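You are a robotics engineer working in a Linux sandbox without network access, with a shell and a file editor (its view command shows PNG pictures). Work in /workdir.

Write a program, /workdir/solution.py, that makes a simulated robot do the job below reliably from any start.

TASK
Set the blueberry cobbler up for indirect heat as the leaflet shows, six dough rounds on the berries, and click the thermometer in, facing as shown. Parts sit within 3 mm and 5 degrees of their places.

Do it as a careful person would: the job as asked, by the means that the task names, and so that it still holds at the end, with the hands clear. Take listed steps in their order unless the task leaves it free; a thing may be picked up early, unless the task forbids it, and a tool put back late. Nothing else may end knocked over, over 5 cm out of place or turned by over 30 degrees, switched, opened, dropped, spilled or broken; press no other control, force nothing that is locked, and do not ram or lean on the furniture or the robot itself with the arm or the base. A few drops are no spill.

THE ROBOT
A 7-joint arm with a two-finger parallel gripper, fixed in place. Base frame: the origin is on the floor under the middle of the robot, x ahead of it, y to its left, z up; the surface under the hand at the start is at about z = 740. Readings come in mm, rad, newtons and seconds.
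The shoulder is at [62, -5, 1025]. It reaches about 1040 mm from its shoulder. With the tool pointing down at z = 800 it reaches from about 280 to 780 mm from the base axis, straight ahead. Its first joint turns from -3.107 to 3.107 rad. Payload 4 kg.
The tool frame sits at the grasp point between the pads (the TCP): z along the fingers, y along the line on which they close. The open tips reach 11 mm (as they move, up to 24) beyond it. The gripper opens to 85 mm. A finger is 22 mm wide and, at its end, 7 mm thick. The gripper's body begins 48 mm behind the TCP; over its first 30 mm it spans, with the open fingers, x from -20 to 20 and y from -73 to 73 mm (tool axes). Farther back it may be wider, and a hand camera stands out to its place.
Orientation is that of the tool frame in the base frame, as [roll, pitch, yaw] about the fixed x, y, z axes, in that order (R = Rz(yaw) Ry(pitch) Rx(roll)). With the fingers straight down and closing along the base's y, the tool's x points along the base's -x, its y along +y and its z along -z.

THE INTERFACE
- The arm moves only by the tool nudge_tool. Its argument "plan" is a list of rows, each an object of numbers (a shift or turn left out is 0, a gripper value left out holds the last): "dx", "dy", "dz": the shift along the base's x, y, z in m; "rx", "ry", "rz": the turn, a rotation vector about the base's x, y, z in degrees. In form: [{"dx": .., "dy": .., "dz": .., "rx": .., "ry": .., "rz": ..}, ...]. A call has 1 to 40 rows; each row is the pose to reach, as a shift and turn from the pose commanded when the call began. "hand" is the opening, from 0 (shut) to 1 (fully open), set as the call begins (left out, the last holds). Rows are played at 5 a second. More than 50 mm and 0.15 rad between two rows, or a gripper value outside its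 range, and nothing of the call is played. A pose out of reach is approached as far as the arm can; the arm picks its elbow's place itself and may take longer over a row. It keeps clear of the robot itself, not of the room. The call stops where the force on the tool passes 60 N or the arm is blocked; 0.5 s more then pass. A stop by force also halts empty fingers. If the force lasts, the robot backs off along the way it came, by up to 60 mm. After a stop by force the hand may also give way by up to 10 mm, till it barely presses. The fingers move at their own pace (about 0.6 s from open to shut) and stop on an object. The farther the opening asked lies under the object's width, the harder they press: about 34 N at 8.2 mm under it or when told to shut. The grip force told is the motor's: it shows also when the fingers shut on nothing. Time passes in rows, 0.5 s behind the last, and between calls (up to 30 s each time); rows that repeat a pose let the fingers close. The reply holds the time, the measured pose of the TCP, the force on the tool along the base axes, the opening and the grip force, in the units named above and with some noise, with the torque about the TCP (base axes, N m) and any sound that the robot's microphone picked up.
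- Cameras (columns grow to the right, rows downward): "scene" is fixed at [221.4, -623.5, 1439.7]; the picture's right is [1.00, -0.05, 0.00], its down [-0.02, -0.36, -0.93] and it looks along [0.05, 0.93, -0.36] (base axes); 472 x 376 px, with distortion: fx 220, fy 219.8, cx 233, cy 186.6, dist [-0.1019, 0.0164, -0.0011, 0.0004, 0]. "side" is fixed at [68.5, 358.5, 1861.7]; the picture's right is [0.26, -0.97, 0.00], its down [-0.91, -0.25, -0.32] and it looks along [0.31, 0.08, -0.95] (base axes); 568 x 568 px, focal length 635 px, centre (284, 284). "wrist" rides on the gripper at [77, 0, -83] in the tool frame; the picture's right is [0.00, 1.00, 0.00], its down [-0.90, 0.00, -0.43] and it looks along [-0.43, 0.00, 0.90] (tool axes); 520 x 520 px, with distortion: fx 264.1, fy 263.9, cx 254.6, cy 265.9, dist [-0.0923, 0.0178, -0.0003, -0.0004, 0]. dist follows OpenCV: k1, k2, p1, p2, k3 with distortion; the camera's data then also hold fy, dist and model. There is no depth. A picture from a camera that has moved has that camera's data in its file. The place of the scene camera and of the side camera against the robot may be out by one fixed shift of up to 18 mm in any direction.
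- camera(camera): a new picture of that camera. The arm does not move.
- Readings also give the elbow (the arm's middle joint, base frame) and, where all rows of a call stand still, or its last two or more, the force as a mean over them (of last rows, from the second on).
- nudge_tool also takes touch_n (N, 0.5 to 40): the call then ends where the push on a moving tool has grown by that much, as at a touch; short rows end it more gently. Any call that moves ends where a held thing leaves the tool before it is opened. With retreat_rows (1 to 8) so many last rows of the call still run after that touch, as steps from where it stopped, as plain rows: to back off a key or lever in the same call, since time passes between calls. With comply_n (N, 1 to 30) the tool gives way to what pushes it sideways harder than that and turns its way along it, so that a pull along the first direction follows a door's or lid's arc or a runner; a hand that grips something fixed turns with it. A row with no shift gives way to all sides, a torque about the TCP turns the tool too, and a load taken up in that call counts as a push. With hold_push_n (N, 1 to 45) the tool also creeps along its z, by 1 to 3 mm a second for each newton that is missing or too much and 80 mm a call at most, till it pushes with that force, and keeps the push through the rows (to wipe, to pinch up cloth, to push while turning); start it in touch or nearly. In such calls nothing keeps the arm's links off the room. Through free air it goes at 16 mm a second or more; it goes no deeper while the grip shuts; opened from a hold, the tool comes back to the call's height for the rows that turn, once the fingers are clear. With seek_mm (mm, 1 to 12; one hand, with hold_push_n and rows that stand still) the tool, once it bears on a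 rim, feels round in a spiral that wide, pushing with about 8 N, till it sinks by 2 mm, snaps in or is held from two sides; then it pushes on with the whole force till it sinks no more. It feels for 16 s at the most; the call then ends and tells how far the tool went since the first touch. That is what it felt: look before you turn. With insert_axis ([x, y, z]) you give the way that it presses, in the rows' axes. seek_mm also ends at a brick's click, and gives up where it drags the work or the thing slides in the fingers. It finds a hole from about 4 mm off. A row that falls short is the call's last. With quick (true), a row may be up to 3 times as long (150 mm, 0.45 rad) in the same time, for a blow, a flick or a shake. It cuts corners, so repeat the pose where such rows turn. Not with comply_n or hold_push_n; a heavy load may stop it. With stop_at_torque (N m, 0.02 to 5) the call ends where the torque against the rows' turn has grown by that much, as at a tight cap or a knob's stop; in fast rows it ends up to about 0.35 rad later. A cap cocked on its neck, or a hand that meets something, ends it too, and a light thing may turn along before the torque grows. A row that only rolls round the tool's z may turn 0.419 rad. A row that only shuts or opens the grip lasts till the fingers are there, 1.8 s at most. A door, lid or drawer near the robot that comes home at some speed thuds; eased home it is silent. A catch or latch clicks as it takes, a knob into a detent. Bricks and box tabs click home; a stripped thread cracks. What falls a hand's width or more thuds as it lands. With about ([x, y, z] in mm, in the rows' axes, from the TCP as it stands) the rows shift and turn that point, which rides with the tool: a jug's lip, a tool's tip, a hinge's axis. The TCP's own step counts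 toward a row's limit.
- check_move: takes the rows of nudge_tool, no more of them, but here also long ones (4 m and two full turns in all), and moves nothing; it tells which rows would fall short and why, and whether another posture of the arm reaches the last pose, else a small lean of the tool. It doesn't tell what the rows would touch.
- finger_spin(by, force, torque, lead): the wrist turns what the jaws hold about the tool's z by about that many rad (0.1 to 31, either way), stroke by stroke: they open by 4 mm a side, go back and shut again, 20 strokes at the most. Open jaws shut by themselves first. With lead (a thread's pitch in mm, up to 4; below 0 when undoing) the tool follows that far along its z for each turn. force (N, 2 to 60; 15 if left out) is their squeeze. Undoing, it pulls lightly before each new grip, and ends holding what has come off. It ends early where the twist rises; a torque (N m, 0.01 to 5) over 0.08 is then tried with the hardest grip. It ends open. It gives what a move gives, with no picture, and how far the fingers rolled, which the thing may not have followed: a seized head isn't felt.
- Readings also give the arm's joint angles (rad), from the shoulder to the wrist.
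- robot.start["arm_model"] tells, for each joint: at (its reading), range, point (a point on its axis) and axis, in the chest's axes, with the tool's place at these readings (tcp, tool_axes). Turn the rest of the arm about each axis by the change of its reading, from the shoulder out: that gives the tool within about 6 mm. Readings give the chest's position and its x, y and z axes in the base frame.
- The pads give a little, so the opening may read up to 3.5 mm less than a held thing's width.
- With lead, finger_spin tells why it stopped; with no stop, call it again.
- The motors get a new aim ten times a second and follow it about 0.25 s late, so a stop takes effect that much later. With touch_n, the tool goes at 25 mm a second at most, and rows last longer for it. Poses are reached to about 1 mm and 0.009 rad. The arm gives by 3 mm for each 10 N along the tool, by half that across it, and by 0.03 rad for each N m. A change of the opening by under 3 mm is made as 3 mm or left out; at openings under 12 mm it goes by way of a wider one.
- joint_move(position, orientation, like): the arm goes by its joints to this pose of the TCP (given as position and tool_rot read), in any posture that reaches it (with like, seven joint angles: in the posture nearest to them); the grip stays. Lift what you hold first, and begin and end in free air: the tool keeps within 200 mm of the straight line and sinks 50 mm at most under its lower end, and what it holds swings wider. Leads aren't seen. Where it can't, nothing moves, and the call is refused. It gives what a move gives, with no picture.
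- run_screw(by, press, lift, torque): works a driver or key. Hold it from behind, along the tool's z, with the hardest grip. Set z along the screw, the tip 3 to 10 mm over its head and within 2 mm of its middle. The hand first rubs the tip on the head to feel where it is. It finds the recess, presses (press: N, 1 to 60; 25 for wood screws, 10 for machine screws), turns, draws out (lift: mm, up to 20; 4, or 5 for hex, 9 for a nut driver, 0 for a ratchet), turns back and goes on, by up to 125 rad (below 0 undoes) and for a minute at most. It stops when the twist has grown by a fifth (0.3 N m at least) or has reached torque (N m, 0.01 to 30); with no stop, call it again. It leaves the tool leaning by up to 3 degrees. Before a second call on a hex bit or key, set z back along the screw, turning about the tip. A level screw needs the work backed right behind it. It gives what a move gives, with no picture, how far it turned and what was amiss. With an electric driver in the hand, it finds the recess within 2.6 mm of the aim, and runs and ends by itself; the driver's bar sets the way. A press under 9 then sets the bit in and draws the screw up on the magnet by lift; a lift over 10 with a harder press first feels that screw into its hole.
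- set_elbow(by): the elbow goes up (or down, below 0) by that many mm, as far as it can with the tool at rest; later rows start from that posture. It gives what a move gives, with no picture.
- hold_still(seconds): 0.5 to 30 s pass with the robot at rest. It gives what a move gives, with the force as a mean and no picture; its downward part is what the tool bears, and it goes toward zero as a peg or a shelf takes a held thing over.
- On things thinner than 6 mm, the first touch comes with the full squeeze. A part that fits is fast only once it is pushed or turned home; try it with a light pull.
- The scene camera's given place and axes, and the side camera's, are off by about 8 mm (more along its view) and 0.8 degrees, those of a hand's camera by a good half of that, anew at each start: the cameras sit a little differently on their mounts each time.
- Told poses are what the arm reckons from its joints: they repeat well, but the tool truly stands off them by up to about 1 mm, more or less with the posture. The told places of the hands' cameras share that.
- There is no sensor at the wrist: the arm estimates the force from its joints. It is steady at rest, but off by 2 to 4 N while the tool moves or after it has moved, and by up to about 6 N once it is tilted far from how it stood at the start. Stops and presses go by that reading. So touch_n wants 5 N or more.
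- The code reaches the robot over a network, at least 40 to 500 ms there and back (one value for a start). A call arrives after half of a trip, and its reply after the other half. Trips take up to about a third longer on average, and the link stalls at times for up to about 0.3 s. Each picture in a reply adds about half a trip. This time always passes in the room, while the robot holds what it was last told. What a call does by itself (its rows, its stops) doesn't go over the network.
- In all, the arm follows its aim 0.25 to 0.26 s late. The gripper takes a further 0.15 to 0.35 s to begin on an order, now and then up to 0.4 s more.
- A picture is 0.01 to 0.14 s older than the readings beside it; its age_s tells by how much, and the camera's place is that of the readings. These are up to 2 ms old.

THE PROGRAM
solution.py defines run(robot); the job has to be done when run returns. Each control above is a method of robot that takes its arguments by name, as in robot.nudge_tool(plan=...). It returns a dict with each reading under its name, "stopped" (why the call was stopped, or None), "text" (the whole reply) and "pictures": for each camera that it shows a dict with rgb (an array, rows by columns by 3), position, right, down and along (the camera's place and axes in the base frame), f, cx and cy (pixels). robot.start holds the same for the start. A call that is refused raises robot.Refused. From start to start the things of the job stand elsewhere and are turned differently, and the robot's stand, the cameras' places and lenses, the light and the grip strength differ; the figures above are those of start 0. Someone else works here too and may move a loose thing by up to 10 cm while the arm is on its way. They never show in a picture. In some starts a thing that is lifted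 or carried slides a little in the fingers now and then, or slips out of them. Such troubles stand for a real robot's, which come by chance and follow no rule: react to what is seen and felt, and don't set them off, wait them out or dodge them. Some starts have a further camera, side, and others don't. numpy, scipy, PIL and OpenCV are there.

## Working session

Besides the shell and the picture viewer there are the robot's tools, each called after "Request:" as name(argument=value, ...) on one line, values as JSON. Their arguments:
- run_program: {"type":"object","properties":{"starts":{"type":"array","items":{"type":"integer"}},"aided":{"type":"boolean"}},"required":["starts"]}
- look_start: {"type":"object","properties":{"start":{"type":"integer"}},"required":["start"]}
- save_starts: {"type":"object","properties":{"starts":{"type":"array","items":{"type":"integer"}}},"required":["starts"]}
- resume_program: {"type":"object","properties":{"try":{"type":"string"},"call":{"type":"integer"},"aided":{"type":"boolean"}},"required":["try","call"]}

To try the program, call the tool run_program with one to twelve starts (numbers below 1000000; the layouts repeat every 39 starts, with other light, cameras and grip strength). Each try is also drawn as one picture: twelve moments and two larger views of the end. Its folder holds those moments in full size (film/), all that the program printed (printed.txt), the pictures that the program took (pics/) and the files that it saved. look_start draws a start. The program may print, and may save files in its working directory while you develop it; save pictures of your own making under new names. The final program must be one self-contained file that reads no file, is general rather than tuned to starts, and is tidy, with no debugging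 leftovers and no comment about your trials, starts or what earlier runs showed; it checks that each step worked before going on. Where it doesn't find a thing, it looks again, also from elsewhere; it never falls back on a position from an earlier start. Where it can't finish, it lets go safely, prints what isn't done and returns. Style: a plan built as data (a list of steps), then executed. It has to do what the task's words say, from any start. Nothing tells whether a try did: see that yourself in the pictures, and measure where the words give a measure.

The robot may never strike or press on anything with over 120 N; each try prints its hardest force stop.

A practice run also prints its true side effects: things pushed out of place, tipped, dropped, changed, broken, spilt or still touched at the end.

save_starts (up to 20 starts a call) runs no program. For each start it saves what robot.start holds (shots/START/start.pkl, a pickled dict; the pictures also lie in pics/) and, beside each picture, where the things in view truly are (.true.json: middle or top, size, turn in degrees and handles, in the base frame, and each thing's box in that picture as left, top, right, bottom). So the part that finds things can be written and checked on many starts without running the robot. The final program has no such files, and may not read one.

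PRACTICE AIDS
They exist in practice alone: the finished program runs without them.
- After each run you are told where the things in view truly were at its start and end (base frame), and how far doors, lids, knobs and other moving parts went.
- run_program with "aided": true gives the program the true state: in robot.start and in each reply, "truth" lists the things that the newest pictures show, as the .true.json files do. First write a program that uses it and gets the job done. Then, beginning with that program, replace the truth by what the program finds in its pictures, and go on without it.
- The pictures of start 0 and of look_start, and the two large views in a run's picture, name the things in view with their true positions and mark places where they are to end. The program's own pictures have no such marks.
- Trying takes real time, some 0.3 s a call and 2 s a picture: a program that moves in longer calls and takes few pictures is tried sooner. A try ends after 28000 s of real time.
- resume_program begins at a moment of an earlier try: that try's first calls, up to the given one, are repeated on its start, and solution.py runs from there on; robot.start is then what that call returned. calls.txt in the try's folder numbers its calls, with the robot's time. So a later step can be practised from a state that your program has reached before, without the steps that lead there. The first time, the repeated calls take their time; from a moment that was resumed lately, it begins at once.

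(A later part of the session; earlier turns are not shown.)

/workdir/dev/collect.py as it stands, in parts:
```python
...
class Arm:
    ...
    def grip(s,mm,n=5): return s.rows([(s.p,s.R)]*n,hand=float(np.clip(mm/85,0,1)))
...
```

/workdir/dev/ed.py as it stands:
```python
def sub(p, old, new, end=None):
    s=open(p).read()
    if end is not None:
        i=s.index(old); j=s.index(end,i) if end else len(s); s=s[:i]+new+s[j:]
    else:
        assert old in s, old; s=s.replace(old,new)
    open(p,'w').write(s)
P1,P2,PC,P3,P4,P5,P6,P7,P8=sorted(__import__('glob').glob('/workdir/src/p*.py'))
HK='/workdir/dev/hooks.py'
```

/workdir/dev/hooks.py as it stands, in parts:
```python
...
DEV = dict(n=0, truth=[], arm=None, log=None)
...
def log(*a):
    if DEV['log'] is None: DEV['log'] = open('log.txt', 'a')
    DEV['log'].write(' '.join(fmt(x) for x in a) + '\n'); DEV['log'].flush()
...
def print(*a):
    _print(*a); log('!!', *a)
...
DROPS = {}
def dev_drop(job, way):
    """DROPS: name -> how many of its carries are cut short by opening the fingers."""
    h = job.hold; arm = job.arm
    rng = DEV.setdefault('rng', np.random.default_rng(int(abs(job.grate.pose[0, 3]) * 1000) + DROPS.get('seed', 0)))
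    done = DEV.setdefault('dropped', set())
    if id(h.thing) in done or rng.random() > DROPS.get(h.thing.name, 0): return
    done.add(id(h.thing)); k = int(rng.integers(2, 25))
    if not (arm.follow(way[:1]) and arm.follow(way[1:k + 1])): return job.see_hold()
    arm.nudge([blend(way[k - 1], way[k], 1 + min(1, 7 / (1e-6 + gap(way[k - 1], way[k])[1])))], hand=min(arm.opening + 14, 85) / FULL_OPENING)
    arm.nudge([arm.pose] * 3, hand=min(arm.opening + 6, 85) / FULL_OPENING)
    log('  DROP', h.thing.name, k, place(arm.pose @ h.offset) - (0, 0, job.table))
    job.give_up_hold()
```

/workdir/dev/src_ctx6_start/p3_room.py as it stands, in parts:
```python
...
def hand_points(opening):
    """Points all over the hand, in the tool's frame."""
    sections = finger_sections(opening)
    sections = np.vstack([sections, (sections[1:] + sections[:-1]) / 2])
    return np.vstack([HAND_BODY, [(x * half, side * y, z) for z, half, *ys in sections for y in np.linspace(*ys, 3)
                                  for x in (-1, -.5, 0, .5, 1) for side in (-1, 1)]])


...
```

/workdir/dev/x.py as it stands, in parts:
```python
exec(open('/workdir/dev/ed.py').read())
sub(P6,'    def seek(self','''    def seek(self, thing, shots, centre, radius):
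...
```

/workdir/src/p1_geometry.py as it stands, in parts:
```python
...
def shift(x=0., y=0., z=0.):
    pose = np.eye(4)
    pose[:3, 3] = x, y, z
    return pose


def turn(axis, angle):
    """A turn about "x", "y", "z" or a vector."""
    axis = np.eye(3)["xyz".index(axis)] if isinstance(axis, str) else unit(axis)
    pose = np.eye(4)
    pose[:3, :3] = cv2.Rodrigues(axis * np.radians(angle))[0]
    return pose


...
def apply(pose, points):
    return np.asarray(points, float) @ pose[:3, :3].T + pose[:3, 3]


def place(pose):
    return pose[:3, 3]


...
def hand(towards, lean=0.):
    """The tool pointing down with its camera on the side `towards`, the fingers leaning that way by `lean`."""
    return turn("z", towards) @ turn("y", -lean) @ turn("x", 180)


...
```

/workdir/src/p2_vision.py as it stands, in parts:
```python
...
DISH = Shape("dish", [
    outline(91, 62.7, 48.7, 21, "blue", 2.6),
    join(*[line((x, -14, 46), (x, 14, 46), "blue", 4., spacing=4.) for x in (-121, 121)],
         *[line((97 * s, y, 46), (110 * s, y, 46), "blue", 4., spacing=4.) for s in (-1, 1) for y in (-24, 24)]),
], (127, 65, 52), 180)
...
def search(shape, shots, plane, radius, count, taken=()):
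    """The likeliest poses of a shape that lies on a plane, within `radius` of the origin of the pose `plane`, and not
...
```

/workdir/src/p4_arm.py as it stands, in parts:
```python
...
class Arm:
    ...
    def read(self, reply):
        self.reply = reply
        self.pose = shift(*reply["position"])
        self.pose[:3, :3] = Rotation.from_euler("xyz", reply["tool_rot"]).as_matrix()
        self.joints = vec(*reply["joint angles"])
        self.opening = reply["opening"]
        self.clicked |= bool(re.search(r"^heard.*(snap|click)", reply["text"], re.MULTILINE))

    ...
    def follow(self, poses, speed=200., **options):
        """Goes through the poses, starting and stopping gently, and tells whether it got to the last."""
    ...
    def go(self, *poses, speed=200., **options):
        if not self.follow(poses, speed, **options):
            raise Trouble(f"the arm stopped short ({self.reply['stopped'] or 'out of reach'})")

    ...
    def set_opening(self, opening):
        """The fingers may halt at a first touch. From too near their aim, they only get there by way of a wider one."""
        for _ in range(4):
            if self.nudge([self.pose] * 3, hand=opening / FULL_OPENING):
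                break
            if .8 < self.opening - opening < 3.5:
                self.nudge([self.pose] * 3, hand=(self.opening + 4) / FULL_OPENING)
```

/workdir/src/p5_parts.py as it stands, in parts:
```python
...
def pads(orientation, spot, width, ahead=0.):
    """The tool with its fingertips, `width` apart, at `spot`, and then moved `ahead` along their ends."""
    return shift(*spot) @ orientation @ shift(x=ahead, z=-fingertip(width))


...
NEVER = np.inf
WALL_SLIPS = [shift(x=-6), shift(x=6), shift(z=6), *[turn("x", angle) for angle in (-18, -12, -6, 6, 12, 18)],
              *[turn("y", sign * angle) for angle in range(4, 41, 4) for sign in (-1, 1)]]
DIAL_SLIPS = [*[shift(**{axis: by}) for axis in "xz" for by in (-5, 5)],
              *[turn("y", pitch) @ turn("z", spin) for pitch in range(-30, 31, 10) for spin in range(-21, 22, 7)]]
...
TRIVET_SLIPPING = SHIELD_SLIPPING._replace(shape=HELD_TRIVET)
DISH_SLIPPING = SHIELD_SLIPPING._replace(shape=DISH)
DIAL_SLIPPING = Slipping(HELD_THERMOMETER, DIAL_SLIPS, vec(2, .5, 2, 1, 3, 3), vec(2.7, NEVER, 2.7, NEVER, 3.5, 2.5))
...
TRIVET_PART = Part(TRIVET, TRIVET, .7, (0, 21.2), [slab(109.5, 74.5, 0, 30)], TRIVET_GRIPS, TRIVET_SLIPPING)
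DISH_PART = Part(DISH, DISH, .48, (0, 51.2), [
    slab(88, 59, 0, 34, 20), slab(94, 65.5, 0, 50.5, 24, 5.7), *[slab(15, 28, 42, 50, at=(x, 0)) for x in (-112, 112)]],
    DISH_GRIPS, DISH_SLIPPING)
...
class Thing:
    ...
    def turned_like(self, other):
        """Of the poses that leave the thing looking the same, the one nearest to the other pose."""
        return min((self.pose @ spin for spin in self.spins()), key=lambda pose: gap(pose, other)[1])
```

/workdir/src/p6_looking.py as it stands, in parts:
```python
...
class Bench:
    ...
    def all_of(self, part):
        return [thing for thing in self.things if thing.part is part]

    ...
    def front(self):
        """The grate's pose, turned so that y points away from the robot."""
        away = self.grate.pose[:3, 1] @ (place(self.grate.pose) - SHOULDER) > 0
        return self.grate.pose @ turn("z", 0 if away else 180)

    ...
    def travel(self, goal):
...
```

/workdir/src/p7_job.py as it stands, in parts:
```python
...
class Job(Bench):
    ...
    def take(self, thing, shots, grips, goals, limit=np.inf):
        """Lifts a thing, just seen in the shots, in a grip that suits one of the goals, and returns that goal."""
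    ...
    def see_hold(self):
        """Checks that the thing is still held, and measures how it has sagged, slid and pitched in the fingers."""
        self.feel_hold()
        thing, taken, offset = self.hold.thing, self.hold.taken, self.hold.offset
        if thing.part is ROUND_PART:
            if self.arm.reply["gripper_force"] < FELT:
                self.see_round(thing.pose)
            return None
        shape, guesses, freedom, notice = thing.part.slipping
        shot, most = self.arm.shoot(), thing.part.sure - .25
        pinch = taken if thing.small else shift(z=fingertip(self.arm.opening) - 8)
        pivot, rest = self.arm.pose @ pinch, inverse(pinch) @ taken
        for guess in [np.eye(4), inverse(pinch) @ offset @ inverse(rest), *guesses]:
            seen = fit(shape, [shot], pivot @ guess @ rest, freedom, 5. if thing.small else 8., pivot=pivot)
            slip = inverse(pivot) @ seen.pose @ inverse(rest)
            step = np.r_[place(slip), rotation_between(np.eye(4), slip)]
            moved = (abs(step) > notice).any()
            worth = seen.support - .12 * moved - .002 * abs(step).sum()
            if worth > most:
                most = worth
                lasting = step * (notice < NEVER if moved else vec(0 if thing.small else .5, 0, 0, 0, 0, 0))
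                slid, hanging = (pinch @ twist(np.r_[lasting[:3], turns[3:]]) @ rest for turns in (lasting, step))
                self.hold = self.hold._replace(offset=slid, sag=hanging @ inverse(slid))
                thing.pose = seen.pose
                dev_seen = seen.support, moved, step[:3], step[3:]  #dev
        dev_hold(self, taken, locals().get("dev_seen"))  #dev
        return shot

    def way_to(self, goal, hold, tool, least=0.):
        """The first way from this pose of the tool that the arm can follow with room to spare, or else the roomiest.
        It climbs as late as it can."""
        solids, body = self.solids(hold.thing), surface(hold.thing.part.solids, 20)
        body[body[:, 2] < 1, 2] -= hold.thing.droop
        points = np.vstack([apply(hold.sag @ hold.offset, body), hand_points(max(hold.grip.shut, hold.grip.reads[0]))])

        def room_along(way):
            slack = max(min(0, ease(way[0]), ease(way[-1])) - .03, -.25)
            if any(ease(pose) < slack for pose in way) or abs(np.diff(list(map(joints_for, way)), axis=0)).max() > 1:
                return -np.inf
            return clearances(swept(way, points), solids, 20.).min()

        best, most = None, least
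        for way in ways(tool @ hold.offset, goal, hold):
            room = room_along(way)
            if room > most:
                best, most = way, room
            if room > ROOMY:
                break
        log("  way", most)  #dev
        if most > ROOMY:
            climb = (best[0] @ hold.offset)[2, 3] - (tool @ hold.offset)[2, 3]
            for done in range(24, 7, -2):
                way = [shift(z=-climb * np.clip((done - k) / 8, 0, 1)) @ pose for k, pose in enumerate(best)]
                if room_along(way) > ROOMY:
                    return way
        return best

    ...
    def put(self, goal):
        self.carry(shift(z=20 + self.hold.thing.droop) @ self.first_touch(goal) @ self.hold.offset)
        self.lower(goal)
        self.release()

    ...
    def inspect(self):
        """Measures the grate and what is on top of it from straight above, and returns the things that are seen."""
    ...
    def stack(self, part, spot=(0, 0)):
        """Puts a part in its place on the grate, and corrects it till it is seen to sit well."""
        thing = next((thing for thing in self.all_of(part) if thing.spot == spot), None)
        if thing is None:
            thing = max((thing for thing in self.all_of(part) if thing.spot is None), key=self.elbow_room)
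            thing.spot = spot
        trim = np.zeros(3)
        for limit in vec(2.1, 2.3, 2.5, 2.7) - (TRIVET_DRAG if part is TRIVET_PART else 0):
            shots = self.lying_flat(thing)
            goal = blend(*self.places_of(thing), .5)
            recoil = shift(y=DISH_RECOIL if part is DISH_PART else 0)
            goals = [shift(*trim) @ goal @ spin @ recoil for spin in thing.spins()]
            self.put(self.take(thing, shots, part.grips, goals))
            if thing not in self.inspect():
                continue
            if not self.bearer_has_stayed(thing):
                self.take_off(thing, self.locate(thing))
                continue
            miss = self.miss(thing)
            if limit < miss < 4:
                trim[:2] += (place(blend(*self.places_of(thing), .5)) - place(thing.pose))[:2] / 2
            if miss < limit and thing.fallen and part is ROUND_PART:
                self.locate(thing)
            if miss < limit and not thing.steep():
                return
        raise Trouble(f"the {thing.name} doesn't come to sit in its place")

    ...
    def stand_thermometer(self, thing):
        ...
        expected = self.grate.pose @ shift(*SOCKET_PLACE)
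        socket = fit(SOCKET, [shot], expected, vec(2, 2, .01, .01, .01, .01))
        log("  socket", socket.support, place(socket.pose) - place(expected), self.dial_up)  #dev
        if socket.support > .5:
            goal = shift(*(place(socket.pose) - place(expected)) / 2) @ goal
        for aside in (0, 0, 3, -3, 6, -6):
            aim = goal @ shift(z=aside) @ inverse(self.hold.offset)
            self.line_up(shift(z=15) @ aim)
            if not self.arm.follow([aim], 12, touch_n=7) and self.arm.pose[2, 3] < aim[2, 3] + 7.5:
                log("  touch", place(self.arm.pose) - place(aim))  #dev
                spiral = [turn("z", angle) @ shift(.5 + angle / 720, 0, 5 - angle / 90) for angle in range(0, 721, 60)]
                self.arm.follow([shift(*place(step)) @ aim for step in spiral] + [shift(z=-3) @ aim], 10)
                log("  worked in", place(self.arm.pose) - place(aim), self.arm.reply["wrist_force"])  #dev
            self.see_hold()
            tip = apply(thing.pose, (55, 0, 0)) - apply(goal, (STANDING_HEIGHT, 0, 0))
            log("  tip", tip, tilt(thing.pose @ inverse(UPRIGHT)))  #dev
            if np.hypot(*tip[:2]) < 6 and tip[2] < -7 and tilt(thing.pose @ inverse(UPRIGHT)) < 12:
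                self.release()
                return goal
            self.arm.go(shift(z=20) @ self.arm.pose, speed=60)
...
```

```bash
cd /workdir && cat > /tmp/e1.py <<'EOF'
exec(open('/workdir/dev/ed.py').read())
sub(P7,'''            if not self.arm.follow([aim], 12, touch_n=7) and self.arm.pose[2, 3] < aim[2, 3] + 7.5:
                log("  touch", place(self.arm.pose) - place(aim))  #dev
''','''            self.arm.follow([aim], 12, touch_n=7)
            log("  touch", place(self.arm.pose) - place(aim), self.arm.reply["wrist_force"])  #dev
            if self.arm.pose[2, 3] < aim[2, 3] + 7.5:
''')
sub(P7,'''            worth = seen.support - .12 * moved - .002 * abs(step).sum()''','''            worth = seen.support - .12 * moved - (.002 if thing.small else .005) * abs(step).sum()''')
sub(P7,'''        points = np.vstack([apply(hold.sag @ hold.offset, body), hand_points(max(hold.grip.shut, hold.grip.reads[0]))])
''','''        points = np.vstack([apply(hold.offset, body), apply(hold.sag @ hold.offset, body),
                            hand_points(max(hold.grip.shut, hold.grip.reads[0]))])
''')
EOF
python3 /tmp/e1.py && grep -h "hold (" runs/0[34]*/log.txt | grep -v " 46\.\| 45\.\| 1[3-6]\.[0-9]0 " | awk '{print}' | python3 -c "
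import sys,re
for l in sys.stdin:
    m=re.search(r'hold \((\S+) (\w+) \[(.*?)\] \[(.*?)\]\)',l)
    if m and max(abs(float(x)) for x in m.group(4).split())>5: print(l.rstrip()[:150])
"
```

```text
  #26 hold (0.72 False [ 1.2 -0.2 -0.2] [ 7.1  0.4 -0.2]) 5.10 31.90 err [-0.7  0.8 -0.6] yaw 0.1 truetilt 6
  #26 hold (0.69 False [ 0.1 -0.3  1. ] [ 7.8  0.1 -0.1]) 5.50 27.60 err [ 0.4  0.4 -0.2] yaw -0.3 truetilt 7
  #31 hold (0.64 False [ 0.7 -0.3  1.7] [ 5.2  0.6 -0.5]) 5.20 27.00 err [ 0.3  0.4 -1.7] yaw 0.7 truetilt 5
  #8 hold (0.54 False [ 0.2 -0.  -0.3] [5.4 0.8 0.2]) 4.90 26.90 err [-0.   0.3  0.8] yaw 0.3 truetilt 4
  #20 hold (0.58 False [ 1.8 -0.4  0.8] [ 5.8 -0.  -0.1]) 5.20 27.30 err [-0.7  0.8 -1.1] yaw 0.6 truetilt 5
  #31 hold (0.65 False [ 0.8 -0.6  1.4] [ 5.4  0.6 -0.5]) 5.20 27.20 err [-0.9  0.2 -1.4] yaw 0.9 truetilt 5
  #42 hold (0.54 False [ 1.  -0.2  2.4] [ 5.3 -0.3  0.1]) 5.20 27.90 err [ 0.4  0.  -1.3] yaw -0.4 truetilt 5
  #38 hold (0.51 False [-0.1 -0.  -0.5] [10.3  0.3 -0.1]) 5.30 35.00 err [-1.9  0.4  1.8] yaw 0.5 truetilt 8
  #23 hold (0.60 False [0.2 0.  0.4] [ 5.9  0.2 -0.3]) 4.80 28.40 err [ 0.7 -0.4 -1.4] yaw 0.1 truetilt 5
  #45 hold (0.75 False [-1.5 -0.9  1.2] [ 8.4  1.5 -0.4]) 5.00 34.10 err [-0.3 -1.5  0.7] yaw 0.5 truetilt 10
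  #50 hold (0.59 False [-0.  -0.   0.5] [10.8  0.1 -0.2]) 4.30 32.90 err [0.9 1.6 3.6] yaw 0.7 truetilt 6
  #16 hold (0.93 False [ 0.4 -0.3 -0.7] [ 9.   1.5 -0.1]) 3.20 31.50 err [-1.4 -0.8 14.6] yaw -0.2 truetilt 3
  #44 hold (0.63 False [ 0.7 -0.   1. ] [9.9 0.2 0.2]) 5.30 37.10 err [0.3 1.1 0.2] yaw -0.0 truetilt 9
  #45 hold (0.59 False [ 0.  -0.  -0.2] [12.   0.4 -0. ]) 5.30 37.50 err [-0.7  1.2  1.4] yaw -0.3 truetilt 9
  #49 hold (0.62 False [1.6 0.  2.2] [12.8 -0.3 -0.1]) 5.60 37.70 err [-0.  -0.2  0.5] yaw 0.2 truetilt 11
  #50 hold (0.61 False [ 0.2 -0.   0.9] [14.2 -0.1  0.3]) 5.60 38.10 err [-0.5  0.6  1.6] yaw -0.1 truetilt 12
  #23 hold (0.77 False [-0.4 -0.8  1.6] [ 7.6  1.7 -0.4]) 4.40 36.70 err [-2.4  0.5  1.7] yaw 0.9 truetilt 6
  #27 hold (0.62 False [ 0.3 -0.3  0.9] [ 6.9  0.1 -0.4]) 4.80 36.90 err [-0.9 -0.2  0.7] yaw 0.4 truetilt 6
  #28 hold (0.55 False [ 0.5 -0.4  1.6] [ 7.6  0.5 -0.6]) 4.80 36.90 err [ 0.2  0.5 -0.5] yaw 0.7 truetilt 7
  #23 hold (0.71 False [-0.4  0.8  2.9] [ 6.9 -0.  -0.1]) 47.90 32.90 err [ 0.9  0.6 -2.8] yaw -0.1 truetilt 0
  #12 hold (0.93 False [ 0.5 -0.3 -0.3] [-20.9  -0.7  -0. ]) 2.80 31.60 err [-3.6 -1.  29.4] yaw -0.1 truetilt 1
  #24 hold (0.54 False [-0.5 -0.2  0.9] [ 5.9  0.2 -0.3]) 5.30 27.40 err [-0.1 -0.2 -0.6] yaw -0.1 truetilt 6
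  #18 hold (0.73 False [ 0.8 -0.1  1.2] [-17.    0.   -0.5]) 48.00 35.70 err [-4.1 -1.  -0.4] yaw -0.1 truetilt 0
```

```bash
cd /workdir && cat > /tmp/e1.py <<'EOF'
exec(open('/workdir/dev/ed.py').read())
sub(P7,'''(.002 if thing.small else .005) * abs(step).sum()''','''.002 * abs(step).sum()''')
sub(P5,'''WALL_SLIPS = [shift(x=-6), shift(x=6), shift(z=6), *[turn("x", angle) for angle in (-18, -12, -6, 6, 12, 18)],
              *[turn("y", sign * angle) for angle in range(4, 41, 4) for sign in (-1, 1)]]
''','''WALL_SLIPS = [shift(x=-6), shift(x=6), shift(z=6), *[turn("y", angle) for angle in range(-40, 41, 4) if angle]]
SAGS = [turn("x", angle) for angle in (-18, -12, -6, 6, 12, 18)]
''')
sub(P5,"_replace(shape=DISH)","_replace(shape=DISH, guesses=WALL_SLIPS + SAGS)")
sub(HK,'''def dev_drop(job, way):''','''def dev_drag(job, thing):
    if DROPS.get('drag') and thing.part is DISH_PART and not DEV.get('dragged'):
        DEV['dragged'] = 1; tv, = job.all_of(TRIVET_PART); P = tv.turned_like(job.front()); job.arm.set_opening(0)
        s = 1 if job.grate.pose[0, 3] % 2 < 1 else -1
        tool = lambda x: P @ pads(hand(90, 12), (s * x, -52, 22), 0)
        job.travel(shift(z=70) @ tool(122)); job.arm.go(tool(122), speed=50); job.arm.follow([tool(111.5)], 10)
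        job.arm.go(tool(124), shift(z=70) @ tool(124), speed=50); log('  DRAG')
def dev_drop(job, way):''')
sub(P7,'''            self.put(self.take(thing, shots, part.grips, goals))
            if thing not in self.inspect():''','''            self.put(self.take(thing, shots, part.grips, goals))
            dev_drag(self, thing)  #dev
            if thing not in self.inspect():''')
EOF
python3 /tmp/e1.py && cat build.py
```

```text
"""build.py [final] | [resume RUN AIM-PART]"""
import glob, sys, pickle
src = ''.join(open(f).read() for f in sorted(glob.glob('/workdir/src/p*.py')))
if 'final' in sys.argv:
    src = ''.join(l for l in src.splitlines(True) if not l.rstrip().endswith('#dev'))
else:
    src += open('/workdir/dev/hooks.py').read()
    if 'resume' in sys.argv:
        f = open(f'/workdir/runs/{sys.argv[2]}/states.pkl', 'rb')
        while True:
            s = pickle.load(f)
            if sys.argv[3] in s['aim']: break
        src += 'RESUME = %r\n' % pickle.dumps(s)
        calls = [l.split() for l in open(f'/workdir/runs/{sys.argv[2]}/calls.txt')]
        print(s['aim'], s['t'], [c for c in calls if abs(float(c[1]) - s['t']) < 1])
if 'drops' in sys.argv: src += 'DROPS = %s\n' % sys.argv[sys.argv.index('drops') + 1]
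if 'exp' in sys.argv: src += open(sys.argv[sys.argv.index('exp') + 1]).read()
compile(src, 'solution.py', 'exec')
open('/workdir/solution.py', 'w').write(src)
```

```bash
cd /workdir && python3 build.py drops '{"drag":1,"dough round":.3,"trivet":1,"heat shield":1,"thermometer":1}'
```

```text
(no output)
```

Request:
run_program(starts=[69,70,71,72], aided=true)

```text
start 69: the program ran to its end; ended at 955 s after 489 calls; force stops 0; side effects: none; picture: runs/046_start69/film.png
truly, at the start (base frame, mm): iron baking grate middle [530.0, -440.0, 757.0], turned -179.0 degrees; heat shield middle [815.0, -415.0, 750.0], turned -85.0 degrees; wire trivet middle [232.0, -514.0, 755.0], turned -163.0 degrees; blueberry dish middle [228.0, -280.0, 766.0], turned -174.0 degrees; dough round middle [710.0, -209.0, 750.0], turned -78.0 degrees; dough round middle [546.0, -204.0, 758.0], turned -157.0 degrees; dough round middle [470.0, -204.0, 758.0], turned -134.0 degrees; dough round middle [648.0, -278.0, 758.0], turned 93.0 degrees; dough round middle [630.0, -192.0, 758.0], turned -87.0 degrees; dough round middle [564.0, -286.0, 758.0], turned -109.0 degrees; grate thermometer middle [890.0, -233.0, 748.0], turned -92.0 degrees; gas valve middle [-50.0, -435.0, 764.0], turned -146.0 degrees; gas valve middle [-50.0, -365.0, 764.0], turned -163.0 degrees; gas valve middle [-50.0, -295.0, 764.0], turned 180.0 degrees
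truly, at the end (base frame, mm): iron baking grate middle [530.0, -440.0, 757.0], turned -179.0 degrees; heat shield middle [544.0, -438.0, 767.0], turned 1.0 degrees; wire trivet middle [546.0, -440.0, 776.0], turned -179.0 degrees; blueberry dish middle [545.0, -440.0, 817.0], turned 1.0 degrees; dough round middle [490.0, -469.0, 835.0], turned -116.0 degrees; dough round middle [546.0, -469.0, 835.0], turned 152.0 degrees; dough round middle [602.0, -466.0, 835.0], turned -96.0 degrees; dough round middle [544.0, -411.0, 835.0], turned 43.0 degrees; dough round middle [600.0, -411.0, 835.0], turned -108.0 degrees; dough round middle [489.0, -412.0, 835.0], turned 129.0 degrees; grate thermometer middle [396.0, -365.0, 798.0], turned -178.0 degrees; floured board middle [546.0, -241.0, 744.0], turned -180.0 degrees; leaflet middle [604.0, -676.0, 873.0], turned 177.0 degrees; wooden block middle [785.0, -225.0, 751.0], turned -180.0 degrees
Trouble with the heat shield on the grate: the heat shield isn't in the fingers.
Trouble with the heat shield on the grate: the heat shield isn't where it was.
Trouble with the trivet in the shield: the trivet isn't in the fingers.
Trouble with the front right dough round: the dough round isn't in the fingers.
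Trouble with the back right dough round: the dough round isn't in the fingers.
Trouble with the thermometer clicked in, facing the front: the thermometer isn't in the fingers.
Done.

start 70: the program ran to its end; ended at 1070 s after 500 calls; force stops 0; side effects: none; picture: runs/046_start70/film.png
truly, at the start (base frame, mm): iron baking grate middle [447.0, -442.0, 757.0], turned -177.0 degrees; heat shield middle [716.0, -429.0, 750.0], turned -85.0 degrees; wire trivet middle [131.0, -548.0, 755.0], turned -160.0 degrees; blueberry dish middle [109.0, -253.0, 766.0], turned -11.0 degrees; dough round middle [573.0, -197.0, 758.0], turned 96.0 degrees; dough round middle [450.0, -169.0, 756.0], turned 85.0 degrees; dough round middle [328.0, -188.0, 755.0], turned 25.0 degrees; dough round middle [531.0, -280.0, 758.0], turned -111.0 degrees; dough round middle [455.0, -280.0, 758.0], turned -88.0 degrees; dough round middle [323.0, -292.0, 754.0], turned -156.0 degrees; grate thermometer middle [398.0, -281.0, 756.0], turned 136.0 degrees; floured board middle [455.0, -243.0, 744.0], turned -180.0 degrees
truly, at the end (base frame, mm): iron baking grate middle [447.0, -442.0, 757.0], turned -177.0 degrees; heat shield middle [460.0, -441.0, 767.0], turned 3.0 degrees; wire trivet middle [461.0, -442.0, 776.0], turned -177.0 degrees; blueberry dish middle [460.0, -442.0, 817.0], turned -177.0 degrees; dough round middle [403.0, -418.0, 835.0], turned 100.0 degrees; dough round middle [457.0, -414.0, 835.0], turned 11.0 degrees; dough round middle [515.0, -411.0, 835.0], turned 62.0 degrees; dough round middle [462.0, -470.0, 835.0], turned -154.0 degrees; dough round middle [406.0, -474.0, 835.0], turned -76.0 degrees; dough round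 middle [518.0, -467.0, 835.0], turned -72.0 degrees; grate thermometer middle [312.0, -371.0, 798.0], turned -177.0 degrees; floured board middle [455.0, -243.0, 744.0], turned 180.0 degrees; leaflet middle [504.0, -695.0, 873.0], turned 175.0 degrees; wooden block middle [685.0, -225.0, 751.0], turned -180.0 degrees
Trouble with the heat shield on the grate: the heat shield isn't in the fingers.
Trouble with the trivet in the shield: the trivet isn't in the fingers.
Trouble with the front left dough round: the dough round isn't in the fingers.
Trouble with the back right dough round: the dough round isn't in the fingers.
Trouble with the thermometer clicked in, facing the front: the thermometer isn't in the fingers.
Done.

start 71: the program ran to its end; ended at 1210 s after 545 calls; force stops 0; side effects: none; picture: runs/046_start71/film.png
truly, at the start (base frame, mm): iron baking grate middle [485.0, -447.0, 757.0], turned -178.0 degrees; heat shield middle [765.0, -419.0, 750.0], turned 107.0 degrees; wire trivet middle [120.0, -510.0, 755.0], turned -42.0 degrees; blueberry dish middle [237.0, -244.0, 766.0], turned 179.0 degrees; dough round middle [624.0, -207.0, 758.0], turned -53.0 degrees; dough round middle [513.0, -186.0, 758.0], turned 36.0 degrees; dough round middle [438.0, -209.0, 758.0], turned -136.0 degrees; dough round middle [595.0, -298.0, 758.0], turned 155.0 degrees; dough round middle [511.0, -259.0, 758.0], turned -74.0 degrees; dough round middle [436.0, -283.0, 758.0], turned -67.0 degrees; grate thermometer middle [795.0, -204.0, 748.0], turned 35.0 degrees; floured board middle [513.0, -249.0, 744.0], turned 178.0 degrees; wooden block middle [745.0, -231.0, 751.0], turned 164.0 degrees
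truly, at the end (base frame, mm): iron baking grate middle [485.0, -447.0, 757.0], turned -178.0 degrees; heat shield middle [499.0, -446.0, 767.0], turned -178.0 degrees; wire trivet middle [499.0, -447.0, 776.0], turned 3.0 degrees; blueberry dish middle [500.0, -447.0, 817.0], turned 2.0 degrees; dough round middle [498.0, -420.0, 835.0], turned -166.0 degrees; dough round middle [556.0, -472.0, 835.0], turned -69.0 degrees; dough round middle [443.0, -422.0, 835.0], turned -156.0 degrees; dough round middle [446.0, -477.0, 835.0], turned 149.0 degrees; dough round middle [501.0, -476.0, 835.0], turned -112.0 degrees; dough round middle [555.0, -417.0, 835.0], turned -73.0 degrees; grate thermometer middle [351.0, -375.0, 798.0], turned -177.0 degrees; floured board middle [513.0, -249.0, 744.0], turned 178.0 degrees; leaflet middle [495.0, -678.0, 873.0], turned -179.0 degrees; wooden block middle [744.0, -231.0, 751.0], turned 165.0 degrees
Trouble with the heat shield on the grate: the heat shield isn't in the fingers.
Trouble with the trivet in the shield: the trivet isn't in the fingers.
Trouble with the dish on the trivet: the dish isn't in the fingers.
Trouble with the front middle dough round: the dough round isn't in the fingers.
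Trouble with the front middle dough round: the dough round isn't in the fingers.
Trouble with the thermometer clicked in, facing the front: the thermometer isn't in the fingers.
Done.

start 72: the program ran to its end; ended at 1124 s after 514 calls; force stops 0; side effects: none; picture: runs/046_start72/film.png
truly, at the start (base frame, mm): iron baking grate middle [493.0, 437.0, 757.0], turned -87.0 degrees; heat shield middle [476.0, 747.0, 750.0], turned 177.0 degrees; wire trivet middle [621.0, 52.0, 755.0], turned -28.0 degrees; blueberry dish middle [294.0, 151.0, 766.0], turned -87.0 degrees; dough round middle [218.0, 520.0, 756.0], turned 1.0 degrees; dough round middle [320.0, 323.0, 756.0], turned -99.0 degrees; dough round middle [226.0, 343.0, 757.0], turned -119.0 degrees; dough round middle [239.0, 607.0, 750.0], turned 13.0 degrees; dough round middle [330.0, 445.0, 758.0], turned 4.0 degrees; dough round middle [432.0, 191.0, 750.0], turned 66.0 degrees; grate thermometer middle [324.0, 563.0, 754.0], turned 151.0 degrees; leaflet middle [724.0, 464.0, 873.0], turned -89.0 degrees; floured board middle [293.0, 444.0, 744.0], turned -88.0 degrees
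truly, at the end (base frame, mm): iron baking grate middle [493.0, 437.0, 757.0], turned -87.0 degrees; heat shield middle [492.0, 450.0, 767.0], turned 93.0 degrees; wire trivet middle [493.0, 449.0, 776.0], turned -86.0 degrees; blueberry dish middle [492.0, 450.0, 817.0], turned 94.0 degrees; dough round middle [520.0, 452.0, 835.0], turned -78.0 degrees; dough round middle [467.0, 393.0, 835.0], turned -99.0 degrees; dough round middle [461.0, 505.0, 835.0], turned 159.0 degrees; dough round middle [524.0, 396.0, 835.0], turned -165.0 degrees; dough round middle [516.0, 507.0, 835.0], turned -91.0 degrees; dough round middle [465.0, 448.0, 835.0], turned 55.0 degrees; grate thermometer middle [423.0, 302.0, 798.0], turned -86.0 degrees; floured board middle [293.0, 444.0, 744.0], turned -88.0 degrees; leaflet middle [724.0, 464.0, 873.0], turned -89.0 degrees; wooden block middle [275.0, 686.0, 751.0], turned -89.0 degrees
Trouble with the heat shield on the grate: the heat shield isn't in the fingers.
Trouble with the trivet in the shield: the trivet isn't in the fingers.
Trouble with the back right dough round: the dough round isn't in the fingers.
Trouble with the thermometer clicked in, facing the front: the thermometer isn't in the fingers.
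Done.
```

```bash
cd /workdir && ls && python3 dev/rep.py 046 2>&1 | tail -60; wc -l src/*.py
```

```text
build.py
dev
pics
runs
shots
solution.py
src
start0
back right dough roun #108 near dough round [ 463.1 -321.9  751.9] tilt 5.1 err [ 0.1  0.1 -3.1] yaw 0.0 truetilt 14
thermometer clicked i grip thermometer lean 50 (0 1.51)
thermometer clicked i lost 66.50 0.10
thermometer clicked i !! Trouble with the thermometer clicked in, facing the front: the thermometer isn't in the fingers.
thermometer clicked i grip thermometer lean 50 (0 1.61)
thermometer clicked i #122 near thermometer [ 366.6 -308.9  755.2] tilt 1.0 err [ 0.5 -1.5  3.4] yaw -1.6 truetilt 79
thermometer clicked i #124 hold (0.75 True [-0.  -0.3 -1.2] [ 0.  10.7 -0.4]) 46.80 40.90 err [ 0.9 -0.5  0.5] yaw -11.3 truetilt 12
thermometer clicked i #125 hold (0.70 True [-0.2 -0.1 -1.1] [-0.   9.1 -0.1]) 46.80 40.60 err [ 0.2 -0.3  0.3] yaw -8.3 truetilt 0
  snap 0.70 0.40 12.30) 13.90 40.6
  rounds 41.2/1.7 40.8/2.1 42.0/0.9 40.8/1.1 42.0/1.1 40.8/1.8 40.8/2.1 40.4/2.1
  END shi 1.0 z767 a0 | tri 0.7 z776 a0 | dis 1.2 z817 a0 | rou 1.9 z835 | rou 2.6 z835 | rou 0.8 z835 | rou 0.9 z835 | rou 1.9 z835 | rou 0.8 z835 | the 0.6 z798 a0
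##### 046_start71 == None t 1209.00
heat shield on the gr lost 22.80 0.00
heat shield on the gr !! Trouble with the heat shield on the grate: the heat shield isn't in the fingers.
trivet in the shield  lost 68.10 0.00
trivet in the shield  !! Trouble with the trivet in the shield: the trivet isn't in the fingers.
dish on the trivet t  nudge 313.90 stopped in row 11: the force on the tool changed b ()  (7.08 0.38) (-0.30 0.80 -3.70) 3.90 29.60
dish on the trivet t  #39 sits dish (0 0) 0.29 miss inf [-0.5 -1.5] err [ 8.4 10.2  1. ] yaw -2.9 truetilt 0
dish on the trivet t  nudge 416.90 stopped in row 5: the held thing left the tool; th ()  (6.74 0.41) (0.10 0.50 2.70) 0.00 26.60
dish on the trivet t  nudge 419.60 stopped in row 3: the force on the tool changed by ()  (18.31 0.48) (0.50 0.40 2.30) 0.00 26.50
dish on the trivet t  lost 0.00 26.50
dish on the trivet t  !! Trouble with the dish on the trivet: the dish isn't in the fingers.
dish on the trivet t  nudge 463.40 stopped in row 9: the force on the tool changed by ()  (6.00 0.52) (-1.20 0.50 -2.60) 3.90 30.10
dish on the trivet t  nudge 524.70 stopped in row 9: the force on the tool changed by ()  (6.42 0.32) (-1.50 2.80 -3.30) 3.90 29.50
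dish on the trivet t  #60 sits trivet (0 0) 0.88 miss 4.45 [-3.9 -1.4] err [-0.   1.5 -0. ] yaw 0.2 truetilt 0
front middle dough ro lost 62.40 0.00
front middle dough ro !! Trouble with the front middle dough round: the dough round isn't in the fingers.
front middle dough ro grip dough round lean 168 (0.75 1.78)
front middle dough ro elbow (424.00 -208.80 989.90) [-0.5  1.6  1.4  1.3 -0.4  1.3 -1.6]
front middle dough ro elbow (424.00 -209.00 997.00) [-0.5  1.6  1.4  1.3 -0.4  1.3 -1.6]
front middle dough ro elbow (425.90 -207.00 1031.00) [-0.5  1.5  1.5  1.3 -0.3  1.4 -1.6]
front middle dough ro lost 41.70 0.10
front middle dough ro !! Trouble with the front middle dough round: the dough round isn't in the fingers.
thermometer clicked i lost 66.30 0.10
thermometer clicked i !! Trouble with the thermometer clicked in, facing the front: the thermometer isn't in the fingers.
thermometer clicked i grip thermometer lean 50 (0 1.62)
  snap -1.80 1.10 11.10) 14.10 32.6
  rounds 42.3/1.3 41.7/1.1 42.0/0.9 42.0/0.7 40.8/1.7 40.8/1.4 42.0/0.9 41.1/1.4 42.0/1.0
  END shi 0.5 z767 a0 | tri 0.5 z776 a1 | dis 1.1 z817 a0 | rou 1.5 z835 | rou 0.5 z835 | rou 1.8 z835 | rou 2.1 z835 | rou 1.8 z835 | rou 1.1 z835 | the 1.6 z798 a1
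##### 046_start72 == None t 1123.20
heat shield on the gr lost 22.80 0.10
heat shield on the gr !! Trouble with the heat shield on the grate: the heat shield isn't in the fingers.
heat shield on the gr #21 hold (0.98 False [ 0.7  0.2 -0.2] [ 0.5 -0.8  0.4]) 3.20 34.90 err [ 0.3 -1.3  3.6] yaw -0.7 truetilt 2
trivet in the shield  lost 68.00 0.10
trivet in the shield  !! Trouble with the trivet in the shield: the trivet isn't in the fingers.
trivet in the shield  #37 hold (0.83 True [ 0.9 -0.3  4.6] [-0.   0.5 -0.1]) 48.00 38.60 err [ 0.2  0.7 -0.5] yaw 0.4 truetilt 0
dish on the trivet t  #49 sits dish (0 0) 0.90 miss 2.33 [ 0.5 -2.3] err [-0.1 -0.4  2.3] yaw 0.5 truetilt 0
dish on the trivet t  #53 hold (0.48 False [-0.1 -0.  -1. ] [17.5  0.3  0. ]) 6.00 38.40 err [-1.2 -0.5  3.1] yaw 0.3 truetilt 15
dish on the trivet t  nudge 447.90 stopped in row 10: the force on the tool changed b ()  (7.82 0.42) (-0.70 -1.20 -1.90) 4.00 35.30
back middle dough rou nudge 658.10 stopped in row 8: the held thing left the tool; th ()  (163.54 41.54) (-1.20 -1.10 0.90) 41.50 0.80
back right dough roun lost 61.50 0.10
back right dough roun !! Trouble with the back right dough round: the dough round isn't in the fingers.
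back right dough roun grip dough round lean 168 (0.75 1.63)
ok over the six round #110 sits dish (0 0) 0.82 miss 2.32 [-2.1 -1.1] err [-0.9  0.3  2.3] yaw -0.6 truetilt 0
thermometer clicked i lost 66.50 0.10
thermometer clicked i !! Trouble with the thermometer clicked in, facing the front: the thermometer isn't in the fingers.
thermometer clicked i grip thermometer lean 42 (0.20 2.01)
  snap -1.50 -3.20 10.50) 14.00 38.8
  rounds 40.8/1.6 40.8/1.8 40.5/1.9 41.5/1.1 42.0/0.0 40.8/1.5 42.0/0.4 40.5/1.2 41.5/1.3 41.5/0.5
  END shi 1.0 z767 a0 | tri 2.1 z776 a1 | dis 1.0 z817 a1 | rou 0.5 z835 | rou 0.6 z835 | rou 0.6 z835 | rou 1.0 z835 | rou 1.9 z835 | rou 1.7 z835 | the 1.2 z798 a1
  162 src/p1_geometry.py
  511 src/p2_vision.py
   46 src/p2z_calib.py
   86 src/p3_room.py
   80 src/p4_arm.py
  117 src/p5_parts.py
  256 src/p6_looking.py
  550 src/p7_job.py
   42 src/p8_plan.py
 1850 total
```

```bash
cd /workdir; ls runs | tail -30
```

```text
041_start25
042_start25
043_start27
043_start32
043_start37
043_start38
043_start57
043_start58
043_start62
043_start64
044_start39
044_start42
044_start53
044_start54
044_start55
044_start56
044_start57
044_start64
045_start59
045_start60
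045_start61
045_start63
045_start65
045_start66
045_start67
045_start68
046_start69
046_start70
046_start71
046_start72
```

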